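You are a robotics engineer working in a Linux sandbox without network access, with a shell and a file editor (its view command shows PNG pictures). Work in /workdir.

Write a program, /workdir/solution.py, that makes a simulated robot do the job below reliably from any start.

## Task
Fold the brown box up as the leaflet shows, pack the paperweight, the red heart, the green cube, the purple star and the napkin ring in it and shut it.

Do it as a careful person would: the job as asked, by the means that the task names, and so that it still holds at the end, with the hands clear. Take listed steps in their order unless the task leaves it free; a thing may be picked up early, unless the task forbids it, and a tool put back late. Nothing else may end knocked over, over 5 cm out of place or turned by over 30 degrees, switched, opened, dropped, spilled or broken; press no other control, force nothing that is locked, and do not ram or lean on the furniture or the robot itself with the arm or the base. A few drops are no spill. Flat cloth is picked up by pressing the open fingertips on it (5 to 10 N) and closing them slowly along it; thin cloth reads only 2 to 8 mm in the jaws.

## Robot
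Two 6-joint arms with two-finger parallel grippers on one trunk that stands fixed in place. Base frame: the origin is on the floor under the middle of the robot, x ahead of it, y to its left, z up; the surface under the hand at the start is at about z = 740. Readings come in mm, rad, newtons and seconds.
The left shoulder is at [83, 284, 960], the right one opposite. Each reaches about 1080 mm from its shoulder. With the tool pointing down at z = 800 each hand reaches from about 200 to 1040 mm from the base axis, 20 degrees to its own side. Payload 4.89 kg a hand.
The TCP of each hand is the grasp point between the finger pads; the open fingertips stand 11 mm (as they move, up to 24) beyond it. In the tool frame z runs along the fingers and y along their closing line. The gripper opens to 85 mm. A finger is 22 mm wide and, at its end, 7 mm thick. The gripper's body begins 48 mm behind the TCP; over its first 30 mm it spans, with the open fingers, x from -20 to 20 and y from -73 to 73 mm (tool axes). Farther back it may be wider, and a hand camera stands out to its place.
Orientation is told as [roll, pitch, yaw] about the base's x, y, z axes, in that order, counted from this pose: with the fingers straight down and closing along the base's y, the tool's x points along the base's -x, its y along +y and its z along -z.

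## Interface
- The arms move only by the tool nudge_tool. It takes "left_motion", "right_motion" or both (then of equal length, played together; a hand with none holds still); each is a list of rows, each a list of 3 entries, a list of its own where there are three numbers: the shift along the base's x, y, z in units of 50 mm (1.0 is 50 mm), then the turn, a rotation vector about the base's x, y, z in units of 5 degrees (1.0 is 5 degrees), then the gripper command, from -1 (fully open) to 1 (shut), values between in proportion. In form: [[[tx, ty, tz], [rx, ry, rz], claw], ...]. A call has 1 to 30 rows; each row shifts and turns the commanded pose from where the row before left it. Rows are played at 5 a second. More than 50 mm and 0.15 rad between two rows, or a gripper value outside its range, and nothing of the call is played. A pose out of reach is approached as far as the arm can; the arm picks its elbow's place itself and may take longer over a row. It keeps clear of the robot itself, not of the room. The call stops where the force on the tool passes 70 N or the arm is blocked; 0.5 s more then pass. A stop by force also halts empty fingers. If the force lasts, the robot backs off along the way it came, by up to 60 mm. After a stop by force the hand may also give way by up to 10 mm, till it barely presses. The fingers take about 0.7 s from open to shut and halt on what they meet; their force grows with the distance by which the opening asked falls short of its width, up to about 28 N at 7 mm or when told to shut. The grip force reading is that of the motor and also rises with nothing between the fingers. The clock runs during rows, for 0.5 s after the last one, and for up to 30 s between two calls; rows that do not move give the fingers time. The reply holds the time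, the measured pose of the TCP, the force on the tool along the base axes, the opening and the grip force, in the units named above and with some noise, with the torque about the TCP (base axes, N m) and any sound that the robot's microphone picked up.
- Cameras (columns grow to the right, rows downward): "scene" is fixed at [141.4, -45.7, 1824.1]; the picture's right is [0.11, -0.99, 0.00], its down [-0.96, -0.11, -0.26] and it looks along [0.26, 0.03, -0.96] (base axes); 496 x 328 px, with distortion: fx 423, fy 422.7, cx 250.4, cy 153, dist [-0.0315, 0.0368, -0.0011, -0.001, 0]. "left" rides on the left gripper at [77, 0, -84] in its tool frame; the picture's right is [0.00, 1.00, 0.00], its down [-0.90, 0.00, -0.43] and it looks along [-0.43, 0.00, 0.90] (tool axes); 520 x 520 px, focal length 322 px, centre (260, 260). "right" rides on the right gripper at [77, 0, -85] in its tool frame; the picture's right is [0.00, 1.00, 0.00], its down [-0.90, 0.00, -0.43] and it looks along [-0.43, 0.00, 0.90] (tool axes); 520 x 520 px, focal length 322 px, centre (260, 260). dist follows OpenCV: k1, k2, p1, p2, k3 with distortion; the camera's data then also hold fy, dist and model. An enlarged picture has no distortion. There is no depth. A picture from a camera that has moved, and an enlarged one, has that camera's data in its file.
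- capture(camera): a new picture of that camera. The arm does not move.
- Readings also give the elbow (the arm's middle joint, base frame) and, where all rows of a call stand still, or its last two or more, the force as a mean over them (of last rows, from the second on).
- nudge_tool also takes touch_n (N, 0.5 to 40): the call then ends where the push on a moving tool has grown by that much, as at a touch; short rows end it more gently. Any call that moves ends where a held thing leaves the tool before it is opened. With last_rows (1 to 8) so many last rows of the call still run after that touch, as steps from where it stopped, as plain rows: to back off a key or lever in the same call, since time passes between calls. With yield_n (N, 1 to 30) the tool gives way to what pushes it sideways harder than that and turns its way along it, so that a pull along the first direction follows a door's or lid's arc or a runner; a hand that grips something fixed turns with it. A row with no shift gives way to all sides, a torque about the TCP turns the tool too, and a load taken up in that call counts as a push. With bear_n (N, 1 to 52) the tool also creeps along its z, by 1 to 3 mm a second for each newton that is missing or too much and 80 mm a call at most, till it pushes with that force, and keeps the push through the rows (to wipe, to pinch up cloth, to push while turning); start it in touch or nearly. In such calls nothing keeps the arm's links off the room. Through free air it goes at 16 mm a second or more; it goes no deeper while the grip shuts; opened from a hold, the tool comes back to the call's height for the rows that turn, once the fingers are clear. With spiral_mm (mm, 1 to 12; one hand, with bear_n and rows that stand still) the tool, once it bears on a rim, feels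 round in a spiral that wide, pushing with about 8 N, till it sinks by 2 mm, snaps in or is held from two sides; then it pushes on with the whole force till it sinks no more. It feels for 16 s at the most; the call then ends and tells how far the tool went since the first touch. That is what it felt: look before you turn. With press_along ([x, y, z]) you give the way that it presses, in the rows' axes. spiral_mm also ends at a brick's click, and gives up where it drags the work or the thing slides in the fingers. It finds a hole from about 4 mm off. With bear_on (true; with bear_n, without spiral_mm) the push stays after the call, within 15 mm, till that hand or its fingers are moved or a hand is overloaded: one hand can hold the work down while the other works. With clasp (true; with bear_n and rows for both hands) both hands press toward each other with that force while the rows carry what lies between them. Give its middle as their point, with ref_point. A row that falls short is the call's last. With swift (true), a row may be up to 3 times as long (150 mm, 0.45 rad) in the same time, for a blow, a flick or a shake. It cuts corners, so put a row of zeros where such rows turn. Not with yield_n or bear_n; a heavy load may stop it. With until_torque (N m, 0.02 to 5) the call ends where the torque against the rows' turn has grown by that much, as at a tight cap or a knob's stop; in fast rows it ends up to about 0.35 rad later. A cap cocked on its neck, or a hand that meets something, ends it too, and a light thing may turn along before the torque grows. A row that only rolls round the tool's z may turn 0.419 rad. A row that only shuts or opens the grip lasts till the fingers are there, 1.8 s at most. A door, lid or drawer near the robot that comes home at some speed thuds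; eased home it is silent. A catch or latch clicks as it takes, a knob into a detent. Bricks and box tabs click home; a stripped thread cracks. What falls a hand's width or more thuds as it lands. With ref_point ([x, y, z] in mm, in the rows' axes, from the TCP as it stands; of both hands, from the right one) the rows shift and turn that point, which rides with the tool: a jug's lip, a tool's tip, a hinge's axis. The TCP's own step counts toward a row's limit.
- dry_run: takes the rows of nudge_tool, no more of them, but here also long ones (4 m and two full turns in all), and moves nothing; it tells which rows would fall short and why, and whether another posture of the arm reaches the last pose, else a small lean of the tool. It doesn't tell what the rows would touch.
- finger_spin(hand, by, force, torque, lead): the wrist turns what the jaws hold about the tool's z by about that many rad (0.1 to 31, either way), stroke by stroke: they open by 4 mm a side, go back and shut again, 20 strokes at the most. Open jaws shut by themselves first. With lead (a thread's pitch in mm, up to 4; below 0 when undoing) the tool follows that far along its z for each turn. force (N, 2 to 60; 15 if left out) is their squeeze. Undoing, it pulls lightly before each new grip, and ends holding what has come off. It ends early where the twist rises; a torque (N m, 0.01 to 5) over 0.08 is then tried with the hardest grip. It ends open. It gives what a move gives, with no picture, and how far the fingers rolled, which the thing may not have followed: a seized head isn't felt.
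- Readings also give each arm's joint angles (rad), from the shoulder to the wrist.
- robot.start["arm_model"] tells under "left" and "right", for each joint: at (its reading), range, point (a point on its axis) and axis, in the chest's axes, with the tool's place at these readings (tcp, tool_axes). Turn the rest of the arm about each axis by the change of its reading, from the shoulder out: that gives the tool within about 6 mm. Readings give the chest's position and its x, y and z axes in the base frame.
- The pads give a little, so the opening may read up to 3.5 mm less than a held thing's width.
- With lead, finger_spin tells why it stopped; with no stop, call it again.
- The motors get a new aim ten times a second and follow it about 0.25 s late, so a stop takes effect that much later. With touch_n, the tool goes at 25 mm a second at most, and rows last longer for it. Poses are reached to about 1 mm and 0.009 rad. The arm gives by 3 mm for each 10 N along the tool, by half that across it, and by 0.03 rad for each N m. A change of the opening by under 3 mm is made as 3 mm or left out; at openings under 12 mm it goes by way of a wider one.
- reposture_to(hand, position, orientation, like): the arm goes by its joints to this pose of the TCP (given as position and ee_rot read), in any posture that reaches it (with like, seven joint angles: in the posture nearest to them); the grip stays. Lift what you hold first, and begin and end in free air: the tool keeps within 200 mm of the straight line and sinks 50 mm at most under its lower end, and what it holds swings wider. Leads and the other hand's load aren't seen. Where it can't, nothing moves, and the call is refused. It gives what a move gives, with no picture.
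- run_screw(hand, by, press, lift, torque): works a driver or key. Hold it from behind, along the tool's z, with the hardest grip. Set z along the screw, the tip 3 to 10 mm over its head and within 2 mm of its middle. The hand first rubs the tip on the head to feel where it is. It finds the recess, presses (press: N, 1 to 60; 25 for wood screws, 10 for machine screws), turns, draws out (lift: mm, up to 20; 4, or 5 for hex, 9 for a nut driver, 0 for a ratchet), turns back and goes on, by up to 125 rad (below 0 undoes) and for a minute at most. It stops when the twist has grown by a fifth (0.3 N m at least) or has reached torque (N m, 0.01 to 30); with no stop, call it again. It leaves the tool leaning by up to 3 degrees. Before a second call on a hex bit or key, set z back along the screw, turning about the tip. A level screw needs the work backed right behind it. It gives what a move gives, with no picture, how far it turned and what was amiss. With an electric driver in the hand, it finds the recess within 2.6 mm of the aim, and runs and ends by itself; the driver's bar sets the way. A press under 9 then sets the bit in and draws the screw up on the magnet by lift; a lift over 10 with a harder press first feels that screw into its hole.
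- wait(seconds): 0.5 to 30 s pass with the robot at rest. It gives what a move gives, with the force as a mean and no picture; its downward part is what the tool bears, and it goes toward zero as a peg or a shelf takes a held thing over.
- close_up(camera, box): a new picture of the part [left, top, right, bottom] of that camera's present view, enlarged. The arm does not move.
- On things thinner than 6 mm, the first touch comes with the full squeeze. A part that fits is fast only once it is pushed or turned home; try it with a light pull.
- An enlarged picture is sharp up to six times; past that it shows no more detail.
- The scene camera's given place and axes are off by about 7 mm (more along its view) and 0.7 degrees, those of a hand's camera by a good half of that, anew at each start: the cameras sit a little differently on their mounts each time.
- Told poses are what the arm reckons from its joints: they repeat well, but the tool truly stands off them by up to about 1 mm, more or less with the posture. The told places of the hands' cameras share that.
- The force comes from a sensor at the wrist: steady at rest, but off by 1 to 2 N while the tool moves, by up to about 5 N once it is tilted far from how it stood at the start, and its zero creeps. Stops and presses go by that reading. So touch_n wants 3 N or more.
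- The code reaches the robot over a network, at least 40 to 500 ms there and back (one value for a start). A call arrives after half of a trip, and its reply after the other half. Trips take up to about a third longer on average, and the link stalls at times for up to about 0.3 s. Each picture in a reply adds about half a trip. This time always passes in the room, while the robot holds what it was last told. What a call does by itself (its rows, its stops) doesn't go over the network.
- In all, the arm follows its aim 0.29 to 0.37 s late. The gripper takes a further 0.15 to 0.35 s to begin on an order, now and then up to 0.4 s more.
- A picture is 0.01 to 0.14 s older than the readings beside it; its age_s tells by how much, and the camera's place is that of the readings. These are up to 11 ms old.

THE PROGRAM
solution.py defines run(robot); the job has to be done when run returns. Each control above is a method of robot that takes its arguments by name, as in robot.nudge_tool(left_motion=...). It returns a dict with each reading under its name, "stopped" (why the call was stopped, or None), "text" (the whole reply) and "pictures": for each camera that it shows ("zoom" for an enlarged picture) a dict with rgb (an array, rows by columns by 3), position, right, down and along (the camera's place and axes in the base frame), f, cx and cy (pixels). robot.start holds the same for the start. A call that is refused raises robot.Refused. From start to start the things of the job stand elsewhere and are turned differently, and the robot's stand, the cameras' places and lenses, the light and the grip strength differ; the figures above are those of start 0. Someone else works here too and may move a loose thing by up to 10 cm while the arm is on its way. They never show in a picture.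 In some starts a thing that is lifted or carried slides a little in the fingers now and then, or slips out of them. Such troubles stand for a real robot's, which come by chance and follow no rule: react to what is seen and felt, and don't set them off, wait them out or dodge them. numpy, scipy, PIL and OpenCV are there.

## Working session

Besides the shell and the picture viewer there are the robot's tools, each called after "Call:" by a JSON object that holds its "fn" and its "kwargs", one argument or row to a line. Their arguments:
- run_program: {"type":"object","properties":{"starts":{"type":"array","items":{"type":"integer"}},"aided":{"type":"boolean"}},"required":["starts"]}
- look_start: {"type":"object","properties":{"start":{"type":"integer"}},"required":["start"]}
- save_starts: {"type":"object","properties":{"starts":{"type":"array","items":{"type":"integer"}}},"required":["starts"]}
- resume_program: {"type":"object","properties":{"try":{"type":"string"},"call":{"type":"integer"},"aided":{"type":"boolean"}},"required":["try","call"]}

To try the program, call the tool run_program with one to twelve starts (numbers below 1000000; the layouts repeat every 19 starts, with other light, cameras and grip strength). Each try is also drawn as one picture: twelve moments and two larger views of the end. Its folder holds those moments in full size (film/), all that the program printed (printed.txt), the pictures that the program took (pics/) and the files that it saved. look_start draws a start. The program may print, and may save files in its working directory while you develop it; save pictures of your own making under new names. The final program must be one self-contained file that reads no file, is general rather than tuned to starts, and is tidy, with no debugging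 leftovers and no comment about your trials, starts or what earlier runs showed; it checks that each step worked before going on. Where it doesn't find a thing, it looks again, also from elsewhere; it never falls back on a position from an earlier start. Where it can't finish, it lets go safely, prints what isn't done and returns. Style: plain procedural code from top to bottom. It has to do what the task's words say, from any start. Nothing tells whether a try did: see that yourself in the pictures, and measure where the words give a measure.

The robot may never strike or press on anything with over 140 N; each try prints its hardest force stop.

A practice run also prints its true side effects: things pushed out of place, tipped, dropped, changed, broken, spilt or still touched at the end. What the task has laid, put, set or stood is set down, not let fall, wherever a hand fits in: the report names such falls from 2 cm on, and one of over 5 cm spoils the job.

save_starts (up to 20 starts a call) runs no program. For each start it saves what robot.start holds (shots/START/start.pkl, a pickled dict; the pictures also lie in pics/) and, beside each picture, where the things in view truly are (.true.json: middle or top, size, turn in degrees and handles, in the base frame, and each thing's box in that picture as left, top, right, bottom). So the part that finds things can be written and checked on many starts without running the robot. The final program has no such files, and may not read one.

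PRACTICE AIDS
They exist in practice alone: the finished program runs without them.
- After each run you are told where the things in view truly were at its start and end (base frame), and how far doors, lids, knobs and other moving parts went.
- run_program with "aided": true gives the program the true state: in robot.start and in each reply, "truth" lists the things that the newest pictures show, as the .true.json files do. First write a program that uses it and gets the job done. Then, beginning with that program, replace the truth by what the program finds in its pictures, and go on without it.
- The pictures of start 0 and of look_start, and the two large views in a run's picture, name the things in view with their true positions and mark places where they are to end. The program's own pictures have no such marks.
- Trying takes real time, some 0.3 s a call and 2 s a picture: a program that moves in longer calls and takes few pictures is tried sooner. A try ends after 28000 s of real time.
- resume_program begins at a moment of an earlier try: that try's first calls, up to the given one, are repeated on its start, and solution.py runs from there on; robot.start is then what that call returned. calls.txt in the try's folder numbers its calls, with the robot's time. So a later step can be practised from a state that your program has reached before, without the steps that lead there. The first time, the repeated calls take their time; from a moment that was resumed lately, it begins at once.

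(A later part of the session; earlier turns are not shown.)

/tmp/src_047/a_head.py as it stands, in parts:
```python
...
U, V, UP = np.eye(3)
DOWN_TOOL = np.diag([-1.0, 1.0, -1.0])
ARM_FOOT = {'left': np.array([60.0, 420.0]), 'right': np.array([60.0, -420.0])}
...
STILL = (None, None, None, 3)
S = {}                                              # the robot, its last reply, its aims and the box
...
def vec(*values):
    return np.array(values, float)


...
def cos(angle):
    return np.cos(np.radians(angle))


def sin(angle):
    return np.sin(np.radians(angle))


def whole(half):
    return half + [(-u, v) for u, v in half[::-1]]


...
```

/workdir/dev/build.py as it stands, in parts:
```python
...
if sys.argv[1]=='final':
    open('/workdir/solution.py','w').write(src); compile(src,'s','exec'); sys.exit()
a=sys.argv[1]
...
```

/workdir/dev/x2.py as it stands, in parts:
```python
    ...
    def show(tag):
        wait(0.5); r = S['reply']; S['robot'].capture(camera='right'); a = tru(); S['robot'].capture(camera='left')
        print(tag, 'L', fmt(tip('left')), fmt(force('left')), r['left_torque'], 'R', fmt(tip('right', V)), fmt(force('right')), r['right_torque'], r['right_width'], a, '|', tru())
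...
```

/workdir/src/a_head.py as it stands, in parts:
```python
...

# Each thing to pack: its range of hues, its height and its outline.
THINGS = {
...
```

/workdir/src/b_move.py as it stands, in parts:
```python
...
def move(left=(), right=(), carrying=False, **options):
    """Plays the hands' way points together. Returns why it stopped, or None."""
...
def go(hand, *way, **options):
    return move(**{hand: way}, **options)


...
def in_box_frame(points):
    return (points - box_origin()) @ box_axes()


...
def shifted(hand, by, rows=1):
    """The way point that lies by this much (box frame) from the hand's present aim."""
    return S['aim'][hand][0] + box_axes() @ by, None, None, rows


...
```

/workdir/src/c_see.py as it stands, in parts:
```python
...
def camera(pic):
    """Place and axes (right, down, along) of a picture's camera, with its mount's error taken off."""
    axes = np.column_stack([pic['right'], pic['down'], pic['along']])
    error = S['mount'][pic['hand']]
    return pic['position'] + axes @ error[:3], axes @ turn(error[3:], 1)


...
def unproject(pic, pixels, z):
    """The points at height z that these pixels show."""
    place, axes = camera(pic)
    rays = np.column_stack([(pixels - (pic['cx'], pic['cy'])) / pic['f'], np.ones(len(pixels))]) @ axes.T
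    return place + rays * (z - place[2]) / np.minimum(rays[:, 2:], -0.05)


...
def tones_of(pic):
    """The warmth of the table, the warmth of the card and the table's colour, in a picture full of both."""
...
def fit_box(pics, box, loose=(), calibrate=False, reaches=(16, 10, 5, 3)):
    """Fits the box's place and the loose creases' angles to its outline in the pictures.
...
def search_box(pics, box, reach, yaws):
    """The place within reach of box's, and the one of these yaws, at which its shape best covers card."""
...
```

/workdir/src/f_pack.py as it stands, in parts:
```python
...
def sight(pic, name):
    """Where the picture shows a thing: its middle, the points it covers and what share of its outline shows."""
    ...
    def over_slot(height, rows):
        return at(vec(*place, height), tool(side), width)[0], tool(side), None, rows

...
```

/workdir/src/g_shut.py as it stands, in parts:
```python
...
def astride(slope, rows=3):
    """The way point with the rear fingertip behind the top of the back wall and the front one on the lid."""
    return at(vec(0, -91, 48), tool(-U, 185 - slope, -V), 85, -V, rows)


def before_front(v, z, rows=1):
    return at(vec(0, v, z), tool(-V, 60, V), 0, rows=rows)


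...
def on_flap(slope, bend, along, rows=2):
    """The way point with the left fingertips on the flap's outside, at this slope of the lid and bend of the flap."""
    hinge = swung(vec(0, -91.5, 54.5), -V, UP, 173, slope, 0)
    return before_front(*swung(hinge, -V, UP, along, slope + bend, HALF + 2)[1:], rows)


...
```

```bash
cd /workdir && sed -n 740,1140p solution.py
```

```text
        jaws('right', 55)
        go('right', on_front_wall(tilt, 55, 55))
        return False
    for goal in tilts:
        count = int(abs(goal - tilt) / 4) + 2
        go('right', *[on_front_wall(between, 0) for between in np.linspace(tilt, goal, count)[1:]], STILL)
        tilt = goal
        if tilt > 80:
            wait(5)
    jaws('right', 60)
    go('right', on_front_wall(tilt, 60, 55))
    S['box']['floor'] = tilt
    return True


def fold_back_wall():
    """Leaflet step 6. The tray is swung up on its back wall, which stays on the table with the lid."""
    draw_to_work_place()
    for _ in range(3):
        swing_tray(92, 45)
        look_at_box('right', -120, 300, loose=['floor'])
        if S['box']['floor'] > 25:
            return
    raise Failed('the back wall did not fold')


def fold_wings_and_flap():
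    """Leaflet step 7."""
    def look(loose):
        look_at_box('right', -260, 260, loose, u=50)

    hold_down('left', -V * 170, (-U, 20, V), 0, 40, lambda: look(['floor']), 220)
    for side in SIDE.values():
        fold_flat_panel(f'{side} wing', -266 * V, 44.5, -V, 160, 82, look)
    fold_flat_panel('flap', 0 * V, 43.8, -U, 110, 50, look)
    park('left', 220)


def set_tray_down():
    for _ in range(3):
        look_at_box('right', -120, 300, loose=['floor'])
        tilt = S['box']['floor']
        if swing_tray(0):
            S['box']['back'] = tilt - 10
            look_at_box('right', -20, 300, loose=['back', 'lid'])
            return
    raise Failed('the tray could not be set down')


# ---------------------------------------------------------------- packing

def colour_mask(pic, low, high):
    grey = S['tones'][pic['hand']][2:]
    rgb = cv2.GaussianBlur(pic['rgb'].astype(np.float32), (0, 0), 0.8) * grey.mean() / grey
    hsv = cv2.cvtColor(np.float32(rgb / 255), cv2.COLOR_RGB2HSV)
    return np.float32(((hsv[..., 0] - low) % 360 < high - low) & (hsv[..., 1] > 0.33) & (hsv[..., 2] > 0.07))


def level_grid(middle, half, cell):
    span = np.arange(-half, half + 1) * cell
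    return middle + np.stack([*np.meshgrid(span, span), np.zeros((len(span),) * 2)], axis=-1)


def match_outline(pic, mask, name, near):
    """Lays a thing's outline over its colour near this point of its top. Its glossy sides count for less."""
    _, height, corners = THINGS[name]
    half = 50
    grid = level_grid(near, half + 25, 1)
    seen = np.nan_to_num(sample(mask, project(pic, grid)))
    eye = camera(pic)[0] - near
    foot = eye[:2] * height / (eye[2] + height)
    best = (-np.inf,)
    for angle in range(0, 360, 4):
        shape = np.array(corners) @ turn(UP, angle)[:2, :2].T + half
        layers = [cv2.fillPoly(np.zeros((2 * half + 1,) * 2, np.float32), [np.int32((shape + f * foot) * 16)], 1, shift=4)
                  for f in np.linspace(0, 1, 5)]
        top, body = layers[0], np.max(layers, axis=0)
        band, rim = top - cv2.erode(top, np.ones((7, 7))), cv2.dilate(body, np.ones((13, 13))) - body
        _, score, _, (i, j) = cv2.minMaxLoc(cv2.matchTemplate(seen, 0.6 * band + 0.4 * body - rim, cv2.TM_CCORR))
        if score > best[0]:
            best = (score, np.s_[j:j + 2 * half + 1, i:i + 2 * half + 1], top, band, rim)
    _, window, top, band, rim = best
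    points = grid[window][top > 0] * (1, 1, 0) + UP * TABLE
    share = seen[window][band > 0].mean() - seen[window][rim > 0].mean()
    return {'middle': points.mean(axis=0), 'points': points, 'share': share}


def sight(pic, name):
    """Where the picture shows a thing: its middle, the points it covers and what share of its outline shows."""
    hues, height, _ = THINGS[name]
    mask = colour_mask(pic, *hues)
    grid = level_grid(vec(*pic['position'][:2], TABLE + 6 + height), 300, 2)
    seen = np.uint8(sample(mask, project(pic, grid)) > 0.5)
    count, labels, stats, _ = cv2.connectedComponentsWithStats(cv2.dilate(seen, np.ones((7, 7))))
    blobs = [grid[(labels == i) & (seen > 0)] for i in range(1, count) if 12 < stats[i, 2:4].max() < 50]
    blobs = [blob for blob in sorted(blobs, key=len)[-3:] if len(blob) > 25]
    sights = [match_outline(pic, mask, name, (blob.min(axis=0) + blob.max(axis=0)) / 2) for blob in blobs]
    return max(sights, key=lambda found: found['share'], default=None)


def scan_for(name):
    """Looks over the table from high up till this thing shows, and notes where the others are too."""
    for x, y in ((420, 200), (540, 260), (400, 0), (380, 380), (450, -220)):
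        travel('left', (vec(x, y, 1216), DOWN_TOOL, 85, 1))
        pic = picture('left')
        seen = {other: sight(pic, other) for other in THINGS}
        seen = {other: found['middle'] for other, found in seen.items() if found and found['share'] > 0.4}
        S['places'].update(seen)
        if name in seen:
            return
    raise Failed(f'the {name} was not found')


def inspect(name):
    """Looks at a thing from close by, and from other sides where glare or the like hides part of it."""
    sights = []
    for side, height in ((150, 100), (80, 100), (220, 100), (150, 200), (100, 80), (190, 80)):
        if name not in S['places'] or (side > 200 and not sights):
            scan_for(name)
        travel('left', at(in_box_frame(S['places'][name]) + UP * height, tool(turn(UP, side) @ U), 85), 80)
        seen = sight(picture('left'), name)
        if seen and seen['share'] > 0.3:
            centred = np.linalg.norm(seen['middle'] - S['places'][name]) < 40
            S['places'][name] = seen['middle']
            sights.append(seen)
            if centred and seen['share'] > 0.65:
                return seen
    if not sights:
        raise Failed(f'the {name} was not recognised')
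    return max(sights[-3:], key=lambda found: found['share'])


def obstacles_to(name):
    """The other things as rows of u, v and radius: the packed ones point by point."""
    loose = [(*in_box_frame(place)[:2], 27) for other, place in S['places'].items() if other not in (name, *S['packed'])]
    return np.array(loose + [(u, v, 0) for points in S['packed'].values() for u, v, _ in points]).reshape(-1, 3)


def gap(point, obstacles):
    return np.min(np.linalg.norm(obstacles[:, :2] - point[:2], axis=1) - obstacles[:, 2], initial=np.inf)


def depth_in_box(point):
    return 87 - np.abs(point[:2]).max()


def room(middle, closing, opening, obstacles):
    """How far the fingers stay from the obstacles and, where they flare out, from the box's walls."""
    side = np.sign(depth_in_box(middle))
    return min(min(gap(middle + way * (opening / 2 + 5), obstacles) - 12,
                   side * depth_in_box(middle + way * (opening / 2 + 22)) - 14) for way in (closing, -closing))


def choose_grip(name, seen, play):
    """The narrowest grip on a thing that leaves the fingers this play: its middle, camera side and width."""
    middle = in_box_frame(seen['middle'])
    points = in_box_frame(seen['points']) - middle
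    obstacles = obstacles_to(name)
    grips = []
    for angle in range(60, 240, 2):
        side = turn(UP, angle) @ U
        closing = np.cross(UP, side)
        between = (points @ closing)[np.abs(points @ side) <= 11]
        centre, width = middle + closing * (between.max() + between.min()) / 2, np.ptp(between)
        cost = width + abs(angle - 150) / 50 - 3 * min(room(centre, closing, width + play, obstacles), 0)
        grips.append((cost, centre, side, width))
    return min(grips, key=lambda grip: grip[0])[1:]


def holding():
    return S['opening']['left'] == 0 and S['reply']['left_width'] > 15


def pick_up(name, seen, must_see):
    """Grips a thing low down, unless a last look shows that it has moved. Tells whether it is in the jaws."""
    boxed = depth_in_box(in_box_frame(seen['middle'])) > 0
    play = 11 if boxed else 20 if seen['share'] > 0.65 else 32
    centre, side, width = choose_grip(name, seen, play)
    axes, opening = tool(side), width + play
    height = 70 if depth_in_box(centre) > -100 else 50
    travel('left', at(centre + UP * height, axes, opening), height)
    again = sight(picture('left'), name)
    if again and again['share'] > 0.55:
        S['places'][name] = again['middle']
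        if np.linalg.norm(again['middle'] - seen['middle']) > 6:
            return False
    elif must_see:
        return False
    if not go('left', at(centre + UP * 13, axes, opening, rows=8), touch_n=5):
        feel('left', -UP * 16)
    if tip('left')[2] > 14:
        return False
    growth = np.linalg.norm(tip_offset(axes, width) - tip_offset(axes, opening))
    go('left', shifted('left', UP * (growth + 2), 2), STILL)
    go('left', (None, None, width - 12, 6), (None, None, 0, 2), STILL)
    if not holding():
        jaws('left', opening)
    return holding()


def choose_slot(name, width):
    """The first slot that has room for the thing and the fingers, or else the one with the most."""
    obstacles = obstacles_to(name)
    radius = np.linalg.norm(THINGS[name][2], axis=1).max()

    def spare(slot):
        middle, closing = vec(*slot[0], 0), np.cross(UP, slot[1])
        return min(0, room(middle, closing, width + 10, obstacles), gap(middle, obstacles) - radius)

    return max(SLOTS, key=spare)


def set_in_box(name):
    """Carries the held thing over the front wall, lowers it till it rests and lets go, unless it slips out."""
    width = S['reply']['left_width']
    place, side = choose_slot(name, width)

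    def over_slot(height, rows):
        return at(vec(*place, height), tool(side), width)[0], tool(side), None, rows

    for _ in range(5):
        lift = max(80 - tip('left')[2], 10)
        stop = go('left', shifted('left', UP * 10, 3), shifted('left', UP * lift, 4), over_slot(80, 14), STILL, carrying=True)
        if not stop and holding():
            go('left', over_slot(14, 14), touch_n=4, carrying=True)
            stop = holding() and feel('left', -UP * 22, carrying=True)
        S['places'][name] = vec(*pose('left')[0][:2], TABLE)
        if not holding():
            return
        if stop and 'left the tool' not in stop:
            if tip('left')[2] < 34:
                jaws('left', min(width + 10, 85))
                return
            look_at_box('left', 20, 200, opening=0)
    raise Failed(f'the {name} could not be lowered into the box')


def pack(name):
    """Packs a thing, and tries to have it lie clear of where the wings and the flap go."""
    for attempt in range(10):
        seen = inspect(name)
        points = in_box_frame(seen['points'])
        clear = np.abs(points[:, 0]).max() < 79 and points[:, 1].max() < 76
        if depth_in_box(points.mean(axis=0)) > 10 and (clear or attempt > 5):
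            S['packed'][name] = points[::20]
            return
        if pick_up(name, seen, must_see=attempt % 2 == 0):
            set_in_box(name)
            look_at_box('left', 20, 240)
    raise Failed(f'the {name} could not be packed')


def pack_things():
    park('right', 220)
    for name in THINGS:
        pack(name)


# ---------------------------------------------------------------- shutting the lid

def on_lid(back, slope, lean, along=75, off=0, opening=85, rows=3):
    """The way point with the front fingertip on the lid's outside, at these angles of back wall and lid."""
    hinge = swung(vec(0, -91.5, HALF), -V, UP, 53.2, back, 0)
    return at(swung(hinge, -V, UP, along, slope, HALF + off), tool(-U, lean, -V), opening, UP, rows)


def astride(slope, rows=3):
    """The way point with the rear fingertip behind the top of the back wall and the front one on the lid."""
    return at(vec(0, -91, 48), tool(-U, 185 - slope, -V), 85, -V, rows)


def before_front(v, z, rows=1):
    return at(vec(0, v, z), tool(-V, 60, V), 0, rows=rows)


def swing_lid_over():
    """The right hand swings the lid over the tray, while the left one keeps the box from sliding away."""
    back, slope = S['box']['back'], S['box']['back'] + S['box']['lid']
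    travel('left', at(vec(0, 160, 110), tool(-U, 20, V), 0), 240)
    go('left', before_front(160, 110), before_front(125, 40), before_front(99 if slope < 140 else 125, 40, 4))
    if slope < 55:
        travel('right', on_lid(back, slope, 60, 225, 50, 0), 220)
        way = [on_lid(back, slope, 60, 125, 45, 0), on_lid(back + 12, slope + 15, 60, 125, 12, 0)]
    else:
        travel('right', on_lid(back, slope, min(185 - slope, 60), 100, 90), 240)
        way = [on_lid(back, slope, min(185 - slope, 60), 90, 10)]
    way += [on_lid(*step) for step in ((60, 72, 60, 100), (80, 100, 60), (90, 120, 55)) if step[1] > slope + 5]
    way += [astride(step) for step in (135, 143, 151) if step > slope + 5]
    if go('right', *way, astride(max(slope, 159)), touch_n=18):
        raise Failed('the lid met something on its way')


def on_flap(slope, bend, along, rows=2):
    """The way point with the left fingertips on the flap's outside, at this slope of the lid and bend of the flap."""
    hinge = swung(vec(0, -91.5, 54.5), -V, UP, 173, slope, 0)
    return before_front(*swung(hinge, -V, UP, along, slope + bend, HALF + 2)[1:], rows)


def tuck_flap_in(deeper):
    """The left hand bends the flap in till it is behind the front wall, and the right one presses the lid home."""
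    slope = np.clip(S['box']['back'] + S['box']['lid'], 158, 165)
    go('left', before_front(135, 45), before_front(135, 135), *[on_flap(slope, bend, 33 - bend / 50) for bend in np.linspace(10, 103 + deeper, 9)], STILL)
    jammed = move(left=[on_flap(164.5, 104 + deeper, 31, 5), on_flap(168, 100 + deeper, 22, 4)], right=[astride(166, 5), astride(170, 4)], touch_n=18)
    go('left', before_front(110, 84, 3), before_front(160, 110), at(vec(0, 160, 110), tool(-U, 20, V), 0))
    if not jammed and not go('right', astride(176, 6), touch_n=18):
        go('right', astride(181, 6), STILL)
        wait(5)
    go('right', shifted('right', vec(0, -5, 10), 3), shifted('right', vec(0, -70, 110)))
    park('right', 240)


def fit_lid(pics, box):
    """The angles of back wall, lid and flap with which the box best covers the card in the pictures."""
    states = [(back, lid, flap) for back in range(30, 81, 10) for lid in range(2, 93, 6) for flap in (25, 55)]
    states += [(88, lid, flap) for lid in range(92, 58, -3) for flap in (90, 55)]
    for _ in range(2):
        guesses = [dict(box, back=back, lid=lid, flap=flap) for back, lid, flap in states]
        box = max(guesses, key=lambda guess: sum(card_covered(pic, guess) for pic in pics))
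        box = fit_box(pics, box, ['back', 'lid', 'flap'] if box['back'] < 88 else [])
    return box


def look_at_lid():
    """Measures from the front and from behind how far back wall and lid are shut."""
    pics = []
    for hand, v in (('left', 90), ('right', -110)):
        travel(hand, at(vec(-40, v, 300), tool(-U), 85), 240)
        pics.append(picture(hand))
        park(hand, 240)
    S['box'] = fit_lid(pics, S['box'])
    if not matches_well(S['box']):
        raise Failed('the lid was not recognised')


def shut_lid():
    """Leaflet step 8."""
    look_at_box('left', -20, 280, loose=['back', 'lid'])
    for deeper in (0, 3, 6):
        swing_lid_over()
        tuck_flap_in(deeper)
        wait(5)
        look_at_lid()
        if S['box']['back'] + S['box']['lid'] > 176:
            return
    raise Failed('the lid did not stay shut')


# ---------------------------------------------------------------- the job

def begin(robot):
    S.update(robot=robot, reply=robot.start, clicks=0, tones={}, places={}, packed={})
    S['aim'] = {hand: pose(hand) for hand in ARM_FOOT}
    S['opening'] = {hand: 85 for hand in ARM_FOOT}
    S['mount'] = {hand: np.zeros(6) for hand in ARM_FOOT}
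    S['box'] = dict.fromkeys([*PANELS, 'x', 'y', 'yaw'], 0.0)


def let_go(hand):
    """Sets down what a hand holds, opens it and takes it up and away."""
    S['aim'][hand] = pose(hand)
    width = S['reply'][hand + '_width']
    if S['opening'][hand] == 0 and width > 15:
        feel(hand, -UP * max(tip(hand)[2], 2))
    if S['opening'][hand] == 0 and width > 1:
        jaws(hand, min(width + 14, 85))
    go(hand, (S['aim'][hand][0] - S['aim'][hand][1][:, 2] * 60, None, None, 6))
    park(hand, 240)


STEPS = [
    (survey, 'finding the flat box'),
    (fold_sides, 'folding the sides up'),
    (fold_ears, 'folding the ears in'),
    (raise_front_wall, 'folding the front wall up'),
    (roll_inner_wall, 'rolling the inner wall in'),
    (lock_inner_wall, 'locking its tabs'),
    (fold_back_wall, 'folding the back wall up'),
    (fold_wings_and_flap, 'folding the wings and the flap in'),
    (set_tray_down, 'setting the box on its floor'),
    (pack_things, 'packing the things'),
    (shut_lid, 'shutting the lid'),
]


def run(robot):
    begin(robot)
    for number, (step, _) in enumerate(STEPS):
        try:
            step()
        except (Failed, robot.Refused) as trouble:
            print(f'Stopped, because {trouble}.')
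            print('Not done: ' + ', '.join(words for _, words in STEPS[number:]) + '.')
            break
    else:
        print('The box is folded, packed and shut.')
        return
    for hand in ('right', 'left'):
        try:
            let_go(hand)
        except (Failed, robot.Refused) as trouble:
            print(f'The {hand} hand could not be drawn clear, because {trouble}.')
```

```bash
cd /workdir && python3 -m pyflakes solution.py 2>&1 | head; awk 'length>125 {print FILENAME": "FNR": "length}' solution.py; python3 - <<'E'
import ast,re
src=open('solution.py').read()
t=ast.parse(src)
for n in t.body:
    if isinstance(n,ast.FunctionDef):
        c=len(re.findall(r'\b'+n.name+r'\b',src))
        if c<2: print('unused',n.name)
    if isinstance(n,ast.Assign):
        for tt in n.targets:
            for x in ast.walk(tt):
                if isinstance(x,ast.Name) and len(re.findall(r'\b'+x.id+r'\b',src))<2: print('unused',x.id)
E
```

```text
python3.13: No module named pyflakes
solution.py: 57: 128
solution.py: 127: 129
solution.py: 469: 131
solution.py: 962: 126
solution.py: 1041: 154
solution.py: 1042: 150
unused unproject
unused run
```

Call:
{"fn": "run_program", "kwargs": {
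  "starts": [38,39,40,41,42,43]
}}

```text
start 38: the program ran to its end; ended at 897 s after 372 calls; force stops 0; side effects: none; picture: runs/060_start38/film.png
truly, at the start (base frame, mm): brown box middle [476.0, -155.0, 741.0], turned -176.0 degrees; paperweight middle [362.0, 334.0, 757.0], turned -172.0 degrees; brown box inside top [476.0, -157.0, 743.0], turned -176.0 degrees; red heart middle [443.0, 301.0, 757.0], turned -161.0 degrees; green cube middle [375.0, 246.0, 762.0], turned -150.0 degrees; purple star middle [458.0, 212.0, 757.0], turned -139.0 degrees; napkin ring middle [387.0, 159.0, 759.0], turned -128.0 degrees; teal t-shirt middle [707.0, 568.0, 786.0], its own corners (two of the hem, then the upper outer ends) [[712.0, 596.0, 786.0], [614.0, 558.0, 741.0], [690.0, 594.0, 741.0], [780.0, 449.0, 741.0]], the middle of its top edge [695.0, 539.0, 747.0], 12% lying open; brown box left front ear middle [581.0, -31.0, 741.0], turned to -0.0 degrees (shut 90.0, open 0.0); brown box left side middle [589.0, -148.0, 741.0], turned to 0.0 degrees (shut 90.0, open 0.0); box leaflet middle [794.0, -71.0, 873.0], turned -85.0 degrees; brown box front wall middle [468.0, -37.0, 741.0], turned to -0.0 degrees (shut 90.0, open 0.0); brown box wall top middle [466.0, -8.0, 741.0], turned to -0.0 degrees (shut 90.0, open 0.0); brown box inner wall middle [464.0, 22.0, 741.0], turned to -0.0 degrees (shut 90.0, open 0.0); brown box right front ear middle [356.0, -45.0, 741.0], turned to -0.0 degrees (shut 90.0, open 0.0); brown box left back ear middle [596.0, -265.0, 741.0], turned to 0.0 degrees (shut 90.0, open 0.0)
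truly, at the end (base frame, mm): brown box middle [451.0, -261.0, 741.0], turned 179.0 degrees; small carrying board middle [412.0, 252.0, 744.0], turned -172.0 degrees; brown box back wall middle [450.0, -353.0, 768.0], turned to 87.9 degrees (shut 90.0, open 0.0)
truly, parts that move: brown box left front ear turns from 90 (shut) to 0 (open) degrees: -0 at the start, -26.7 to 158 on the way, 89.6 at the end; brown box left side turns from 90 (shut) to 0 (open) degrees: 0 at the start, 0 to 145.9 on the way, 89.5 at the end; brown box front wall turns from 90 (shut) to 0 (open) degrees: -0 at the start, -0 to 93.2 on the way, 89.5 at the end; brown box wall top turns from 90 (shut) to 0 (open) degrees: -0 at the start, -0 to 91.7 on the way, 86.2 at the end; brown box inner wall turns from 90 (shut) to 0 (open) degrees: -0 at the start, -0 to 123.3 on the way, 93.1 at the end; brown box right front ear turns from 90 (shut) to 0 (open) degrees: -0 at the start, -14.6 to 159.2 on the way, 89.6 at the end; brown box left back ear turns from 90 (shut) to 0 (open) degrees: 0 at the start, -26.7 to 157.2 on the way, 90.7 at the end; brown box lid flap turns from 90 (shut) to 0 (open) degrees: 0 at the start, 0 to 105.2 on the way, 86.8 at the end
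The box is folded, packed and shut.

start 39: the program ran to its end; ended at 968 s after 374 calls; force stops 0; side effects: none; picture: runs/060_start39/film.png
truly, at the start (base frame, mm): brown box middle [503.0, -208.0, 741.0], turned 161.0 degrees; paperweight middle [374.0, 239.0, 757.0], turned -144.0 degrees; brown box inside top [503.0, -209.0, 743.0], turned 161.0 degrees; red heart middle [461.0, 249.0, 757.0], turned -133.0 degrees; green cube middle [426.0, 168.0, 762.0], turned -122.0 degrees; purple star middle [516.0, 177.0, 757.0], turned -111.0 degrees; napkin ring middle [478.0, 97.0, 759.0], turned -100.0 degrees; brown box left front ear middle [648.0, -133.0, 741.0], turned to -0.0 degrees (shut 90.0, open 0.0); brown box wall top middle [551.0, -68.0, 741.0], turned to -0.0 degrees (shut 90.0, open 0.0); brown box front wall middle [542.0, -96.0, 741.0], turned to -0.0 degrees (shut 90.0, open 0.0); brown box inner wall middle [561.0, -40.0, 741.0], turned to -0.0 degrees (shut 90.0, open 0.0); box leaflet middle [857.0, -128.0, 873.0], turned -108.0 degrees; brown box left side middle [610.0, -244.0, 741.0], turned to 0.0 degrees (shut 90.0, open 0.0); teal t-shirt middle [707.0, 468.0, 786.0], its own corners (two of the hem, then the upper outer ends) [[712.0, 496.0, 786.0], [614.0, 458.0, 741.0], [690.0, 494.0, 741.0], [780.0, 349.0, 741.0]], the middle of its top edge [695.0, 439.0, 747.0], 12% lying open; brown box right front ear middle [435.0, -60.0, 741.0], turned to -0.0 degrees (shut 90.0, open 0.0); brown box right side middle [396.0, -171.0, 741.0], turned to 0.0 degrees (shut 90.0, open 0.0)
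truly, at the end (base frame, mm): brown box middle [451.0, -264.0, 741.0], turned 179.0 degrees; small carrying board middle [457.0, 191.0, 744.0], turned -144.0 degrees; brown box back wall middle [449.0, -356.0, 768.0], turned to 87.9 degrees (shut 90.0, open 0.0); brown box right back ear middle [391.0, -350.0, 768.0], turned to 91.6 degrees (shut 90.0, open 0.0); brown box lid middle [450.0, -271.0, 794.0], turned to 92.5 degrees (shut 90.0, open 0.0)
truly, parts that move: brown box left front ear turns from 90 (shut) to 0 (open) degrees: -0 at the start, -27.9 to 158.5 on the way, 89.6 at the end; brown box wall top turns from 90 (shut) to 0 (open) degrees: -0 at the start, -0 to 92.9 on the way, 86.4 at the end; brown box front wall turns from 90 (shut) to 0 (open) degrees: -0 at the start, -0 to 91.9 on the way, 89.5 at the end; brown box inner wall turns from 90 (shut) to 0 (open) degrees: -0 at the start, -0 to 124.2 on the way, 92.8 at the end; brown box left side turns from 90 (shut) to 0 (open) degrees: 0 at the start, 0 to 146.7 on the way, 89.3 at the end; brown box right front ear turns from 90 (shut) to 0 (open) degrees: -0 at the start, -13.9 to 157.6 on the way, 89.6 at the end; brown box right side turns from 90 (shut) to 0 (open) degrees: 0 at the start, 0 to 141.3 on the way, 89.3 at the end; brown box lid flap turns from 90 (shut) to 0 (open) degrees: 0 at the start, 0 to 107.9 on the way, 87.3 at the end
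The box is folded, packed and shut.

start 40: the program ran to its end; ended at 953 s after 388 calls; force stops 0; side effects: none; picture: runs/060_start40/film.png
truly, at the start (base frame, mm): brown box middle [414.0, -248.0, 741.0], turned -169.0 degrees; paperweight middle [490.0, 208.0, 757.0], turned 128.0 degrees; brown box inside top [414.0, -250.0, 743.0], turned -169.0 degrees; red heart middle [503.0, 121.0, 757.0], turned 139.0 degrees; green cube middle [421.0, 154.0, 762.0], turned 150.0 degrees; purple star middle [432.0, 65.0, 757.0], turned 161.0 degrees; napkin ring middle [351.0, 100.0, 759.0], turned 172.0 degrees; brown box left back ear middle [546.0, -343.0, 741.0], turned to 0.0 degrees (shut 90.0, open 0.0); box leaflet middle [806.0, -243.0, 873.0], turned -100.0 degrees; brown box left side middle [525.0, -227.0, 741.0], turned to -0.0 degrees (shut 90.0, open 0.0); brown box left lid wing middle [558.0, -460.0, 741.0], turned to 0.0 degrees (shut 90.0, open 0.0); brown box back wall middle [435.0, -364.0, 741.0], turned to -0.0 degrees (shut 90.0, open 0.0); teal t-shirt middle [707.0, 469.0, 786.0], its own corners (two of the hem, then the upper outer ends) [[712.0, 496.0, 786.0], [614.0, 458.0, 741.0], [690.0, 495.0, 741.0], [780.0, 349.0, 741.0]], the middle of its top edge [695.0, 440.0, 747.0], 12% lying open; small carrying board middle [444.0, 124.0, 744.0], turned 128.0 degrees; brown box lid middle [456.0, -475.0, 741.0], turned to 0.0 degrees (shut 90.0, open 0.0); brown box left front ear middle [503.0, -111.0, 741.0], turned to -0.0 degrees (shut 90.0, open 0.0)
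truly, at the end (base frame, mm): brown box middle [455.0, -259.0, 741.0], turned -177.0 degrees; small carrying board middle [444.0, 124.0, 744.0], turned 128.0 degrees; brown box back wall middle [459.0, -352.0, 768.0], turned to 87.7 degrees (shut 90.0, open 0.0)
truly, parts that move: brown box left back ear turns from 90 (shut) to 0 (open) degrees: 0 at the start, -27.9 to 158 on the way, 89.9 at the end; brown box left side turns from 90 (shut) to 0 (open) degrees: -0 at the start, -0 to 146.7 on the way, 89.4 at the end; brown box left lid wing turns from 90 (shut) to 0 (open) degrees: 0 at the start, 0 to 155.9 on the way, 91.2 at the end; brown box back wall turns from 90 (shut) to 0 (open) degrees: -0 at the start, -0.2 to 90.5 on the way, 87.7 at the end; brown box lid turns from 90 (shut) to 0 (open) degrees: 0 at the start, -1.2 to 92.9 on the way, 92.9 at the end; brown box left front ear turns from 90 (shut) to 0 (open) degrees: -0 at the start, -27.9 to 158 on the way, 89.6 at the end; brown box lid flap turns from 90 (shut) to 0 (open) degrees: 0 at the start, 0 to 105 on the way, 86.9 at the end; brown box right lid wing turns from 90 (shut) to 0 (open) degrees: 0 at the start, 0 to 152.9 on the way, 89.5 at the end
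The box is folded, packed and shut.

start 41: the program ran to its end; ended at 961 s after 369 calls; force stops 0; side effects: none; picture: runs/060_start41/film.png
truly, at the start (base frame, mm): brown box middle [436.0, -164.0, 741.0], turned -172.0 degrees; paperweight middle [517.0, 177.0, 757.0], turned 46.0 degrees; brown box inside top [436.0, -166.0, 743.0], turned -172.0 degrees; red heart middle [433.0, 152.0, 757.0], turned 57.0 degrees; green cube middle [453.0, 238.0, 762.0], turned 68.0 degrees; purple star middle [366.0, 214.0, 757.0], turned 79.0 degrees; napkin ring middle [389.0, 299.0, 759.0], turned 90.0 degrees; teal t-shirt middle [707.0, 518.0, 786.0], its own corners (two of the hem, then the upper outer ends) [[712.0, 546.0, 786.0], [614.0, 508.0, 741.0], [690.0, 544.0, 741.0], [780.0, 399.0, 741.0]], the middle of its top edge [695.0, 489.0, 747.0], 12% lying open; brown box left side middle [548.0, -149.0, 741.0], turned to 0.0 degrees (shut 90.0, open 0.0); brown box left front ear middle [532.0, -32.0, 741.0], turned to -0.0 degrees (shut 90.0, open 0.0); box leaflet middle [791.0, -82.0, 873.0], turned -93.0 degrees; brown box left back ear middle [564.0, -265.0, 741.0], turned to 0.0 degrees (shut 90.0, open 0.0); brown box front wall middle [420.0, -47.0, 741.0], turned to -0.0 degrees (shut 90.0, open 0.0); brown box wall top middle [415.0, -18.0, 741.0], turned to -0.0 degrees (shut 90.0, open 0.0); brown box back wall middle [452.0, -281.0, 741.0], turned to -0.0 degrees (shut 90.0, open 0.0); brown box inner wall middle [411.0, 12.0, 741.0], turned to -0.0 degrees (shut 90.0, open 0.0)
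truly, at the end (base frame, mm): brown box middle [457.0, -262.0, 741.0], turned -177.0 degrees; small carrying board middle [427.0, 211.0, 744.0], turned 46.0 degrees; brown box right back ear middle [403.0, -352.0, 768.0], turned to 90.2 degrees (shut 90.0, open 0.0); brown box back wall middle [461.0, -354.0, 768.0], turned to 87.8 degrees (shut 90.0, open 0.0)
truly, parts that move: brown box left side turns from 90 (shut) to 0 (open) degrees: 0 at the start, 0 to 144.6 on the way, 89.5 at the end; brown box left front ear turns from 90 (shut) to 0 (open) degrees: -0 at the start, -23 to 160.7 on the way, 89.6 at the end; brown box left back ear turns from 90 (shut) to 0 (open) degrees: 0 at the start, -22.9 to 157.6 on the way, 90.3 at the end; brown box front wall turns from 90 (shut) to 0 (open) degrees: -0 at the start, -0 to 92.7 on the way, 89.5 at the end; brown box wall top turns from 90 (shut) to 0 (open) degrees: -0 at the start, -0 to 92 on the way, 86.5 at the end; brown box back wall turns from 90 (shut) to 0 (open) degrees: -0 at the start, -0.3 to 90.5 on the way, 87.8 at the end; brown box inner wall turns from 90 (shut) to 0 (open) degrees: -0 at the start, -0 to 122.8 on the way, 92.7 at the end; brown box lid flap turns from 90 (shut) to 0 (open) degrees: 0 at the start, 0 to 105.7 on the way, 86.3 at the end
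The box is folded, packed and shut.

start 42: the program ran to its end; ended at 978 s after 370 calls; force stops 0; side effects: none; picture: runs/060_start42/film.png
truly, at the start (base frame, mm): brown box middle [436.0, -138.0, 741.0], turned 173.0 degrees; paperweight middle [501.0, 179.0, 757.0], turned -144.0 degrees; brown box inside top [436.0, -140.0, 743.0], turned 173.0 degrees; red heart middle [587.0, 189.0, 757.0], turned -133.0 degrees; green cube middle [553.0, 108.0, 762.0], turned -122.0 degrees; purple star middle [643.0, 117.0, 757.0], turned -111.0 degrees; napkin ring middle [605.0, 38.0, 759.0], turned -100.0 degrees; box leaflet middle [757.0, -275.0, 873.0], turned -84.0 degrees; teal t-shirt middle [657.0, 418.0, 786.0], its own corners (two of the hem, then the upper outer ends) [[662.0, 446.0, 786.0], [564.0, 408.0, 741.0], [640.0, 444.0, 741.0], [730.0, 299.0, 741.0]], the middle of its top edge [645.0, 389.0, 747.0], 12% lying open; brown box left back ear middle [534.0, -268.0, 741.0], turned to 0.0 degrees (shut 90.0, open 0.0); small carrying board middle [584.0, 131.0, 744.0], turned -144.0 degrees; brown box left side middle [548.0, -151.0, 741.0], turned to 0.0 degrees (shut 90.0, open 0.0); brown box left lid wing middle [510.0, -383.0, 741.0], turned to 0.0 degrees (shut 90.0, open 0.0); brown box back wall middle [422.0, -256.0, 741.0], turned to -0.0 degrees (shut 90.0, open 0.0); brown box lid middle [409.0, -368.0, 741.0], turned to 0.0 degrees (shut 90.0, open 0.0); brown box left front ear middle [562.0, -35.0, 741.0], turned to -0.0 degrees (shut 90.0, open 0.0)
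truly, at the end (base frame, mm): brown box middle [454.0, -258.0, 741.0], turned -178.0 degrees; small carrying board middle [584.0, 131.0, 744.0], turned -144.0 degrees; brown box back wall middle [456.0, -351.0, 768.0], turned to 87.8 degrees (shut 90.0, open 0.0); brown box right back ear middle [399.0, -348.0, 768.0], turned to 90.6 degrees (shut 90.0, open 0.0); teal t-shirt middle [657.0, 418.0, 786.0], its own corners (two of the hem, then the upper outer ends) [[662.0, 446.0, 786.0], [564.0, 408.0, 741.0], [640.0, 444.0, 741.0], [730.0, 299.0, 741.0]], the middle of its top edge [645.0, 389.0, 747.0], 12% lying open
truly, parts that move: brown box left back ear turns from 90 (shut) to 0 (open) degrees: 0 at the start, -26.6 to 157.8 on the way, 90.7 at the end; brown box left side turns from 90 (shut) to 0 (open) degrees: 0 at the start, 0 to 145.9 on the way, 89.5 at the end; brown box left lid wing turns from 90 (shut) to 0 (open) degrees: 0 at the start, 0 to 156.1 on the way, 91.5 at the end; brown box back wall turns from 90 (shut) to 0 (open) degrees: -0 at the start, -0.2 to 90.5 on the way, 87.8 at the end; brown box lid turns from 90 (shut) to 0 (open) degrees: 0 at the start, -1.4 to 93.2 on the way, 93.2 at the end; brown box left front ear turns from 90 (shut) to 0 (open) degrees: -0 at the start, -26.6 to 159.2 on the way, 89.6 at the end; brown box lid flap turns from 90 (shut) to 0 (open) degrees: 0 at the start, 0 to 106.8 on the way, 86.6 at the end; brown box right lid wing turns from 90 (shut) to 0 (open) degrees: 0 at the start, 0 to 153.3 on the way, 89.8 at the end
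The box is folded, packed and shut.

start 43: the program ran to its end; ended at 969 s after 374 calls; force stops 0; side effects: none; picture: runs/060_start43/film.png
truly, at the start (base frame, mm): brown box middle [496.0, -262.0, 741.0], turned 155.0 degrees; brown box inside top [495.0, -263.0, 743.0], turned 155.0 degrees; red heart middle [581.0, 216.0, 757.0], turned -171.0 degrees; purple star middle [579.0, 125.0, 757.0], turned -149.0 degrees; teal t-shirt middle [707.0, 468.0, 786.0], its own corners (two of the hem, then the upper outer ends) [[712.0, 496.0, 786.0], [614.0, 458.0, 741.0], [690.0, 494.0, 741.0], [780.0, 349.0, 741.0]], the middle of its top edge [695.0, 439.0, 747.0], 12% lying open; brown box left side middle [598.0, -310.0, 741.0], turned to 0.0 degrees (shut 90.0, open 0.0); brown box front wall middle [546.0, -155.0, 741.0], turned to -0.0 degrees (shut 90.0, open 0.0); brown box left front ear middle [648.0, -204.0, 741.0], turned to -0.0 degrees (shut 90.0, open 0.0); brown box wall top middle [559.0, -128.0, 741.0], turned to -0.0 degrees (shut 90.0, open 0.0); brown box right side middle [394.0, -214.0, 741.0], turned to 0.0 degrees (shut 90.0, open 0.0); brown box inner wall middle [572.0, -101.0, 741.0], turned to -0.0 degrees (shut 90.0, open 0.0); brown box back wall middle [446.0, -369.0, 741.0], turned to -0.0 degrees (shut 90.0, open 0.0); box leaflet middle [793.0, -172.0, 873.0], turned -84.0 degrees; brown box left back ear middle [548.0, -416.0, 741.0], turned to 0.0 degrees (shut 90.0, open 0.0); brown box right front ear middle [444.0, -107.0, 741.0], turned to -0.0 degrees (shut 90.0, open 0.0); small carrying board middle [542.0, 173.0, 744.0], turned 178.0 degrees
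truly, at the end (base frame, mm): brown box middle [450.0, -261.0, 741.0], turned -180.0 degrees; small carrying board middle [542.0, 173.0, 744.0], turned 178.0 degrees; brown box back wall middle [450.0, -354.0, 768.0], turned to 87.7 degrees (shut 90.0, open 0.0); brown box right back ear middle [393.0, -349.0, 768.0], turned to 89.6 degrees (shut 90.0, open 0.0)
truly, parts that move: brown box left side turns from 90 (shut) to 0 (open) degrees: 0 at the start, 0 to 146.6 on the way, 89.5 at the end; brown box front wall turns from 90 (shut) to 0 (open) degrees: -0 at the start, -0.1 to 92.8 on the way, 89.5 at the end; brown box left front ear turns from 90 (shut) to 0 (open) degrees: -0 at the start, -27.9 to 158.5 on the way, 89.6 at the end; brown box wall top turns from 90 (shut) to 0 (open) degrees: -0 at the start, -0 to 92.3 on the way, 86.8 at the end; brown box right side turns from 90 (shut) to 0 (open) degrees: 0 at the start, 0 to 144.1 on the way, 89.5 at the end; brown box inner wall turns from 90 (shut) to 0 (open) degrees: -0 at the start, -0 to 122.1 on the way, 92.4 at the end; brown box back wall turns from 90 (shut) to 0 (open) degrees: -0 at the start, -2 to 90.5 on the way, 87.7 at the end; brown box left back ear turns from 90 (shut) to 0 (open) degrees: 0 at the start, -27.9 to 157.8 on the way, 89.6 at the end
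The box is folded, packed and shut.
```

```bash
cd /workdir && python3 dev/ends.py 060 && cat dev/ends.py && for s in 38 39 40 41 42 43; do grep -c . runs/060_start$s/calls.txt; done
```

```text
"""ends.py NNN: for each start of a run, the last look into the open box, the last hand-camera picture and the end view."""
import sys,glob,cv2,numpy as np
cols=[]
for d in sorted(glob.glob('/workdir/runs/%s_*'%sys.argv[1]),key=lambda d:int(d.split('start')[1])):
    L=sorted(glob.glob(d+'/pics/*_left.png'))
    a=cv2.resize(cv2.imread(L[-2])[50:330,130:410],(230,230),interpolation=cv2.INTER_AREA)
    b=cv2.resize(cv2.imread(L[-1])[80:360,30:310],(230,230),interpolation=cv2.INTER_AREA)
    f=cv2.imread(d+'/film.png')[600:1000,100:560]; c=cv2.resize(f,(230,200),interpolation=cv2.INTER_AREA)
    cv2.putText(a,d.split('start')[1],(4,20),0,0.7,(0,255,255),2)
    cols.append(np.vstack([a,b,c]))
while len(cols)>6 and len(cols)%6: cols.append(cols[0]*0)
cv2.imwrite('/workdir/view/s.png',np.vstack([np.hstack(cols[i:i+6]) for i in range(0,len(cols),6)]))
372
374
388
369
370
374
```

View /workdir/view/s.png

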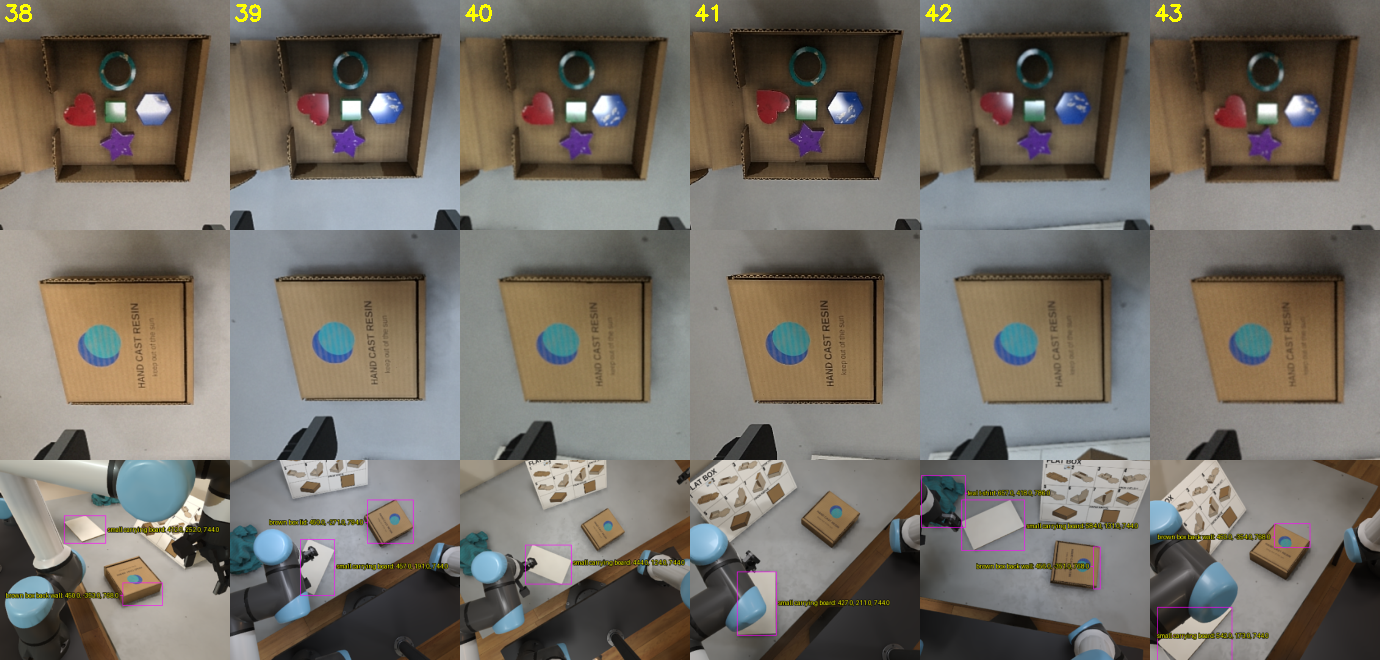

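```bash
cd /workdir && grep -n "unproject" src/*.py dev/*.py | head; awk 'length>120 {print FILENAME":"FNR": "length": "$0}' src/*.py
```

```text
src/c_see.py:18:def unproject(pic, pixels, z):
src/a_head.py:57: 128:     'red heart': ((335, 373), 18, whole([(0, -24.5)] + [(10 + 13.5 * cos(a), 5 + 13.5 * sin(a)) for a in range(-45, 136, 15)])),
src/b_move.py:41: 129:                 motions[hand + '_motion'].append([list((q - p) / 50), list(spin / 5), float(np.clip(1 - opening / 42.5, -1, 1))])
src/d_look.py:18: 121:         move(left=[(vec(x, y + 400, 1216), DOWN_TOOL, 85, 1), STILL], right=[(vec(x, y, 1216), DOWN_TOOL, 85, 1), STILL])
src/d_look.py:20: 121:         S['box'] = fit_box(pics, search_box(pics, dict(S['box'], x=480, y=-100), 400, range(-60, 61, 3)), calibrate=True)
src/d_look.py:31: 131:             S['tones'] = {hand: np.median([tones_of(pic) for pic in pics[2:] if pic['hand'] == hand], axis=0) for hand in ARM_FOOT}
src/f_pack.py:28: 122:         layers = [cv2.fillPoly(np.zeros((2 * half + 1,) * 2, np.float32), [np.int32((shape + f * foot) * 16)], 1, shift=4)
src/f_pack.py:88: 121:     loose = [(*in_box_frame(place)[:2], 27) for other, place in S['places'].items() if other not in (name, *S['packed'])]
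src/f_pack.py:176: 126:         stop = go('left', shifted('left', UP * 10, 3), shifted('left', UP * lift, 4), over_slot(80, 14), STILL, carrying=True)
src/g_shut.py:46: 154:     go('left', before_front(135, 45), before_front(135, 135), *[on_flap(slope, bend, 33 - bend / 50) for bend in np.linspace(10, 103 + deeper, 9)], STILL)
src/g_shut.py:47: 150:     jammed = move(left=[on_flap(164.5, 104 + deeper, 31, 5), on_flap(168, 100 + deeper, 22, 4)], right=[astride(166, 5), astride(170, 4)], touch_n=18)
```

```bash
cd /workdir && cp solution.py dev/final_060.py && python3 - <<'E'
import re
def rep(f,a,b):
    s=open(f).read(); assert s.count(a)==1,(f,a); open(f,'w').write(s.replace(a,b))
rep('src/c_see.py','''def unproject(pic, pixels, z):
    """The points at height z that these pixels show."""
    place, axes = camera(pic)
    rays = np.column_stack([(pixels - (pic['cx'], pic['cy'])) / pic['f'], np.ones(len(pixels))]) @ axes.T
    return place + rays * (z - place[2]) / np.minimum(rays[:, 2:], -0.05)


''','')
rep('src/a_head.py','''# Each thing to pack:''','''def heart():
    return whole([(0, -24.5)] + [(10 + 13.5 * cos(a), 5 + 13.5 * sin(a)) for a in range(-45, 136, 15)])


# Each thing to pack:''')
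rep('src/a_head.py','''((335, 373), 18, whole([(0, -24.5)] + [(10 + 13.5 * cos(a), 5 + 13.5 * sin(a)) for a in range(-45, 136, 15)])),''','''((335, 373), 18, heart()),''')
rep('src/b_move.py','''                motions[hand + '_motion'].append([list((q - p) / 50), list(spin / 5), float(np.clip(1 - opening / 42.5, -1, 1))])
''','''                claw = float(np.clip(1 - opening / 42.5, -1, 1))
                motions[hand + '_motion'].append([list((q - p) / 50), list(spin / 5), claw])
''')
rep('src/d_look.py','''        move(left=[(vec(x, y + 400, 1216), DOWN_TOOL, 85, 1), STILL], right=[(vec(x, y, 1216), DOWN_TOOL, 85, 1), STILL])
''','''        move(left=[(vec(x, y + 400, 1216), DOWN_TOOL, 85, 1), STILL],
             right=[(vec(x, y, 1216), DOWN_TOOL, 85, 1), STILL])
''')
rep('src/d_look.py','''        S['box'] = fit_box(pics, search_box(pics, dict(S['box'], x=480, y=-100), 400, range(-60, 61, 3)), calibrate=True)
''','''        rough = search_box(pics, dict(S['box'], x=480, y=-100), 400, range(-60, 61, 3))
        S['box'] = fit_box(pics, rough, calibrate=True)
''')
rep('src/d_look.py','''            S['tones'] = {hand: np.median([tones_of(pic) for pic in pics[2:] if pic['hand'] == hand], axis=0) for hand in ARM_FOOT}
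''','''            for hand in ARM_FOOT:
                S['tones'][hand] = np.median([tones_of(pic) for pic in pics[2:] if pic['hand'] == hand], axis=0)
''')
rep('src/f_pack.py','''        layers = [cv2.fillPoly(np.zeros((2 * half + 1,) * 2, np.float32), [np.int32((shape + f * foot) * 16)], 1, shift=4)
                  for f in np.linspace(0, 1, 5)]
''','''        layers = np.zeros((5, 2 * half + 1, 2 * half + 1), np.float32)
        for layer, f in zip(layers, np.linspace(0, 1, 5)):
            cv2.fillPoly(layer, [np.int32((shape + f * foot) * 16)], 1, shift=4)
''')
rep('src/f_pack.py','''    loose = [(*in_box_frame(place)[:2], 27) for other, place in S['places'].items() if other not in (name, *S['packed'])]
''','''    loose = [(*in_box_frame(S['places'][other])[:2], 27) for other in S['places'] if other not in (name, *S['packed'])]
''')
rep('src/f_pack.py','''        stop = go('left', shifted('left', UP * 10, 3), shifted('left', UP * lift, 4), over_slot(80, 14), STILL, carrying=True)
''','''        way = [shifted('left', UP * 10, 3), shifted('left', UP * lift, 4), over_slot(80, 14), STILL]
        stop = go('left', *way, carrying=True)
''')
rep('src/g_shut.py','''    go('left', before_front(135, 45), before_front(135, 135), *[on_flap(slope, bend, 33 - bend / 50) for bend in np.linspace(10, 103 + deeper, 9)], STILL)
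    jammed = move(left=[on_flap(164.5, 104 + deeper, 31, 5), on_flap(168, 100 + deeper, 22, 4)], right=[astride(166, 5), astride(170, 4)], touch_n=18)
''','''    arc = [on_flap(slope, bend, 33 - bend / 50) for bend in np.linspace(10, 103 + deeper, 9)]
    go('left', before_front(135, 45), before_front(135, 135), *arc, STILL)
    jammed = move(left=[on_flap(164.5, 104 + deeper, 31, 5), on_flap(168, 100 + deeper, 22, 4)],
                  right=[astride(166, 5), astride(170, 4)], touch_n=18)
''')
E
python3 dev/build.py final && awk 'length>120 {print FILENAME":"FNR": "length}' solution.py; diff dev/final_060.py solution.py | grep -c '^[<>]'
python3 - <<'E'
# old and new builds must see the same thing in a saved picture
import importlib.util,glob,json,cv2,numpy as np
def load(p):
    sp=importlib.util.spec_from_file_location('m',p); m=importlib.util.module_from_spec(sp); sp.loader.exec_module(m); return m
f=sorted(glob.glob('/workdir/runs/060_start38/pics/*_left.png'))[-2]
j=json.load(open(f.replace('.png','.json')))
print({k:(v if k!='rgb' else 0) for k,v in j.items()})
for p in ('/workdir/dev/final_060.py','/workdir/solution.py'):
    m=load(p)
    pic=dict(j,rgb=cv2.imread(f)[...,::-1].copy(),hand='left')
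    for k in ('position','right','down','along'): pic[k]=np.array(pic[k],float)
    m.S.update(mount={'left':np.zeros(6)},tones={})
    m.S['tones']={'left':m.tones_of(pic)}
    print([(n,np.round(m.sight(pic,n)['middle'],1).tolist(),round(float(m.sight(pic,n)['share']),3)) for n in m.THINGS])
E
```

```text
41
{'position': [373.9, -282.5, 1116.4], 'right': [0.0137, 0.9999, -0.0004], 'down': [0.9036, -0.0121, 0.4284], 'along': [0.4283, -0.0061, -0.9036], 'f': 321.8, 'cx': 260.0, 'cy': 260.0, 'age_s': 0.093}
[('paperweight', [448.9, -222.5, 740.0], 0.301), ('red heart', [452.2, -318.2, 740.0], 0.913), ('green cube', [448.9, -273.5, 740.0], 0.287), ('purple star', [499.0, -268.5, 740.0], 0.909), ('napkin ring', [400.9, -270.5, 740.0], 0.607)]
[('paperweight', [448.9, -222.5, 740.0], 0.301), ('red heart', [452.2, -318.2, 740.0], 0.913), ('green cube', [448.9, -273.5, 740.0], 0.287), ('purple star', [499.0, -268.5, 740.0], 0.909), ('napkin ring', [400.9, -270.5, 740.0], 0.607)]
```

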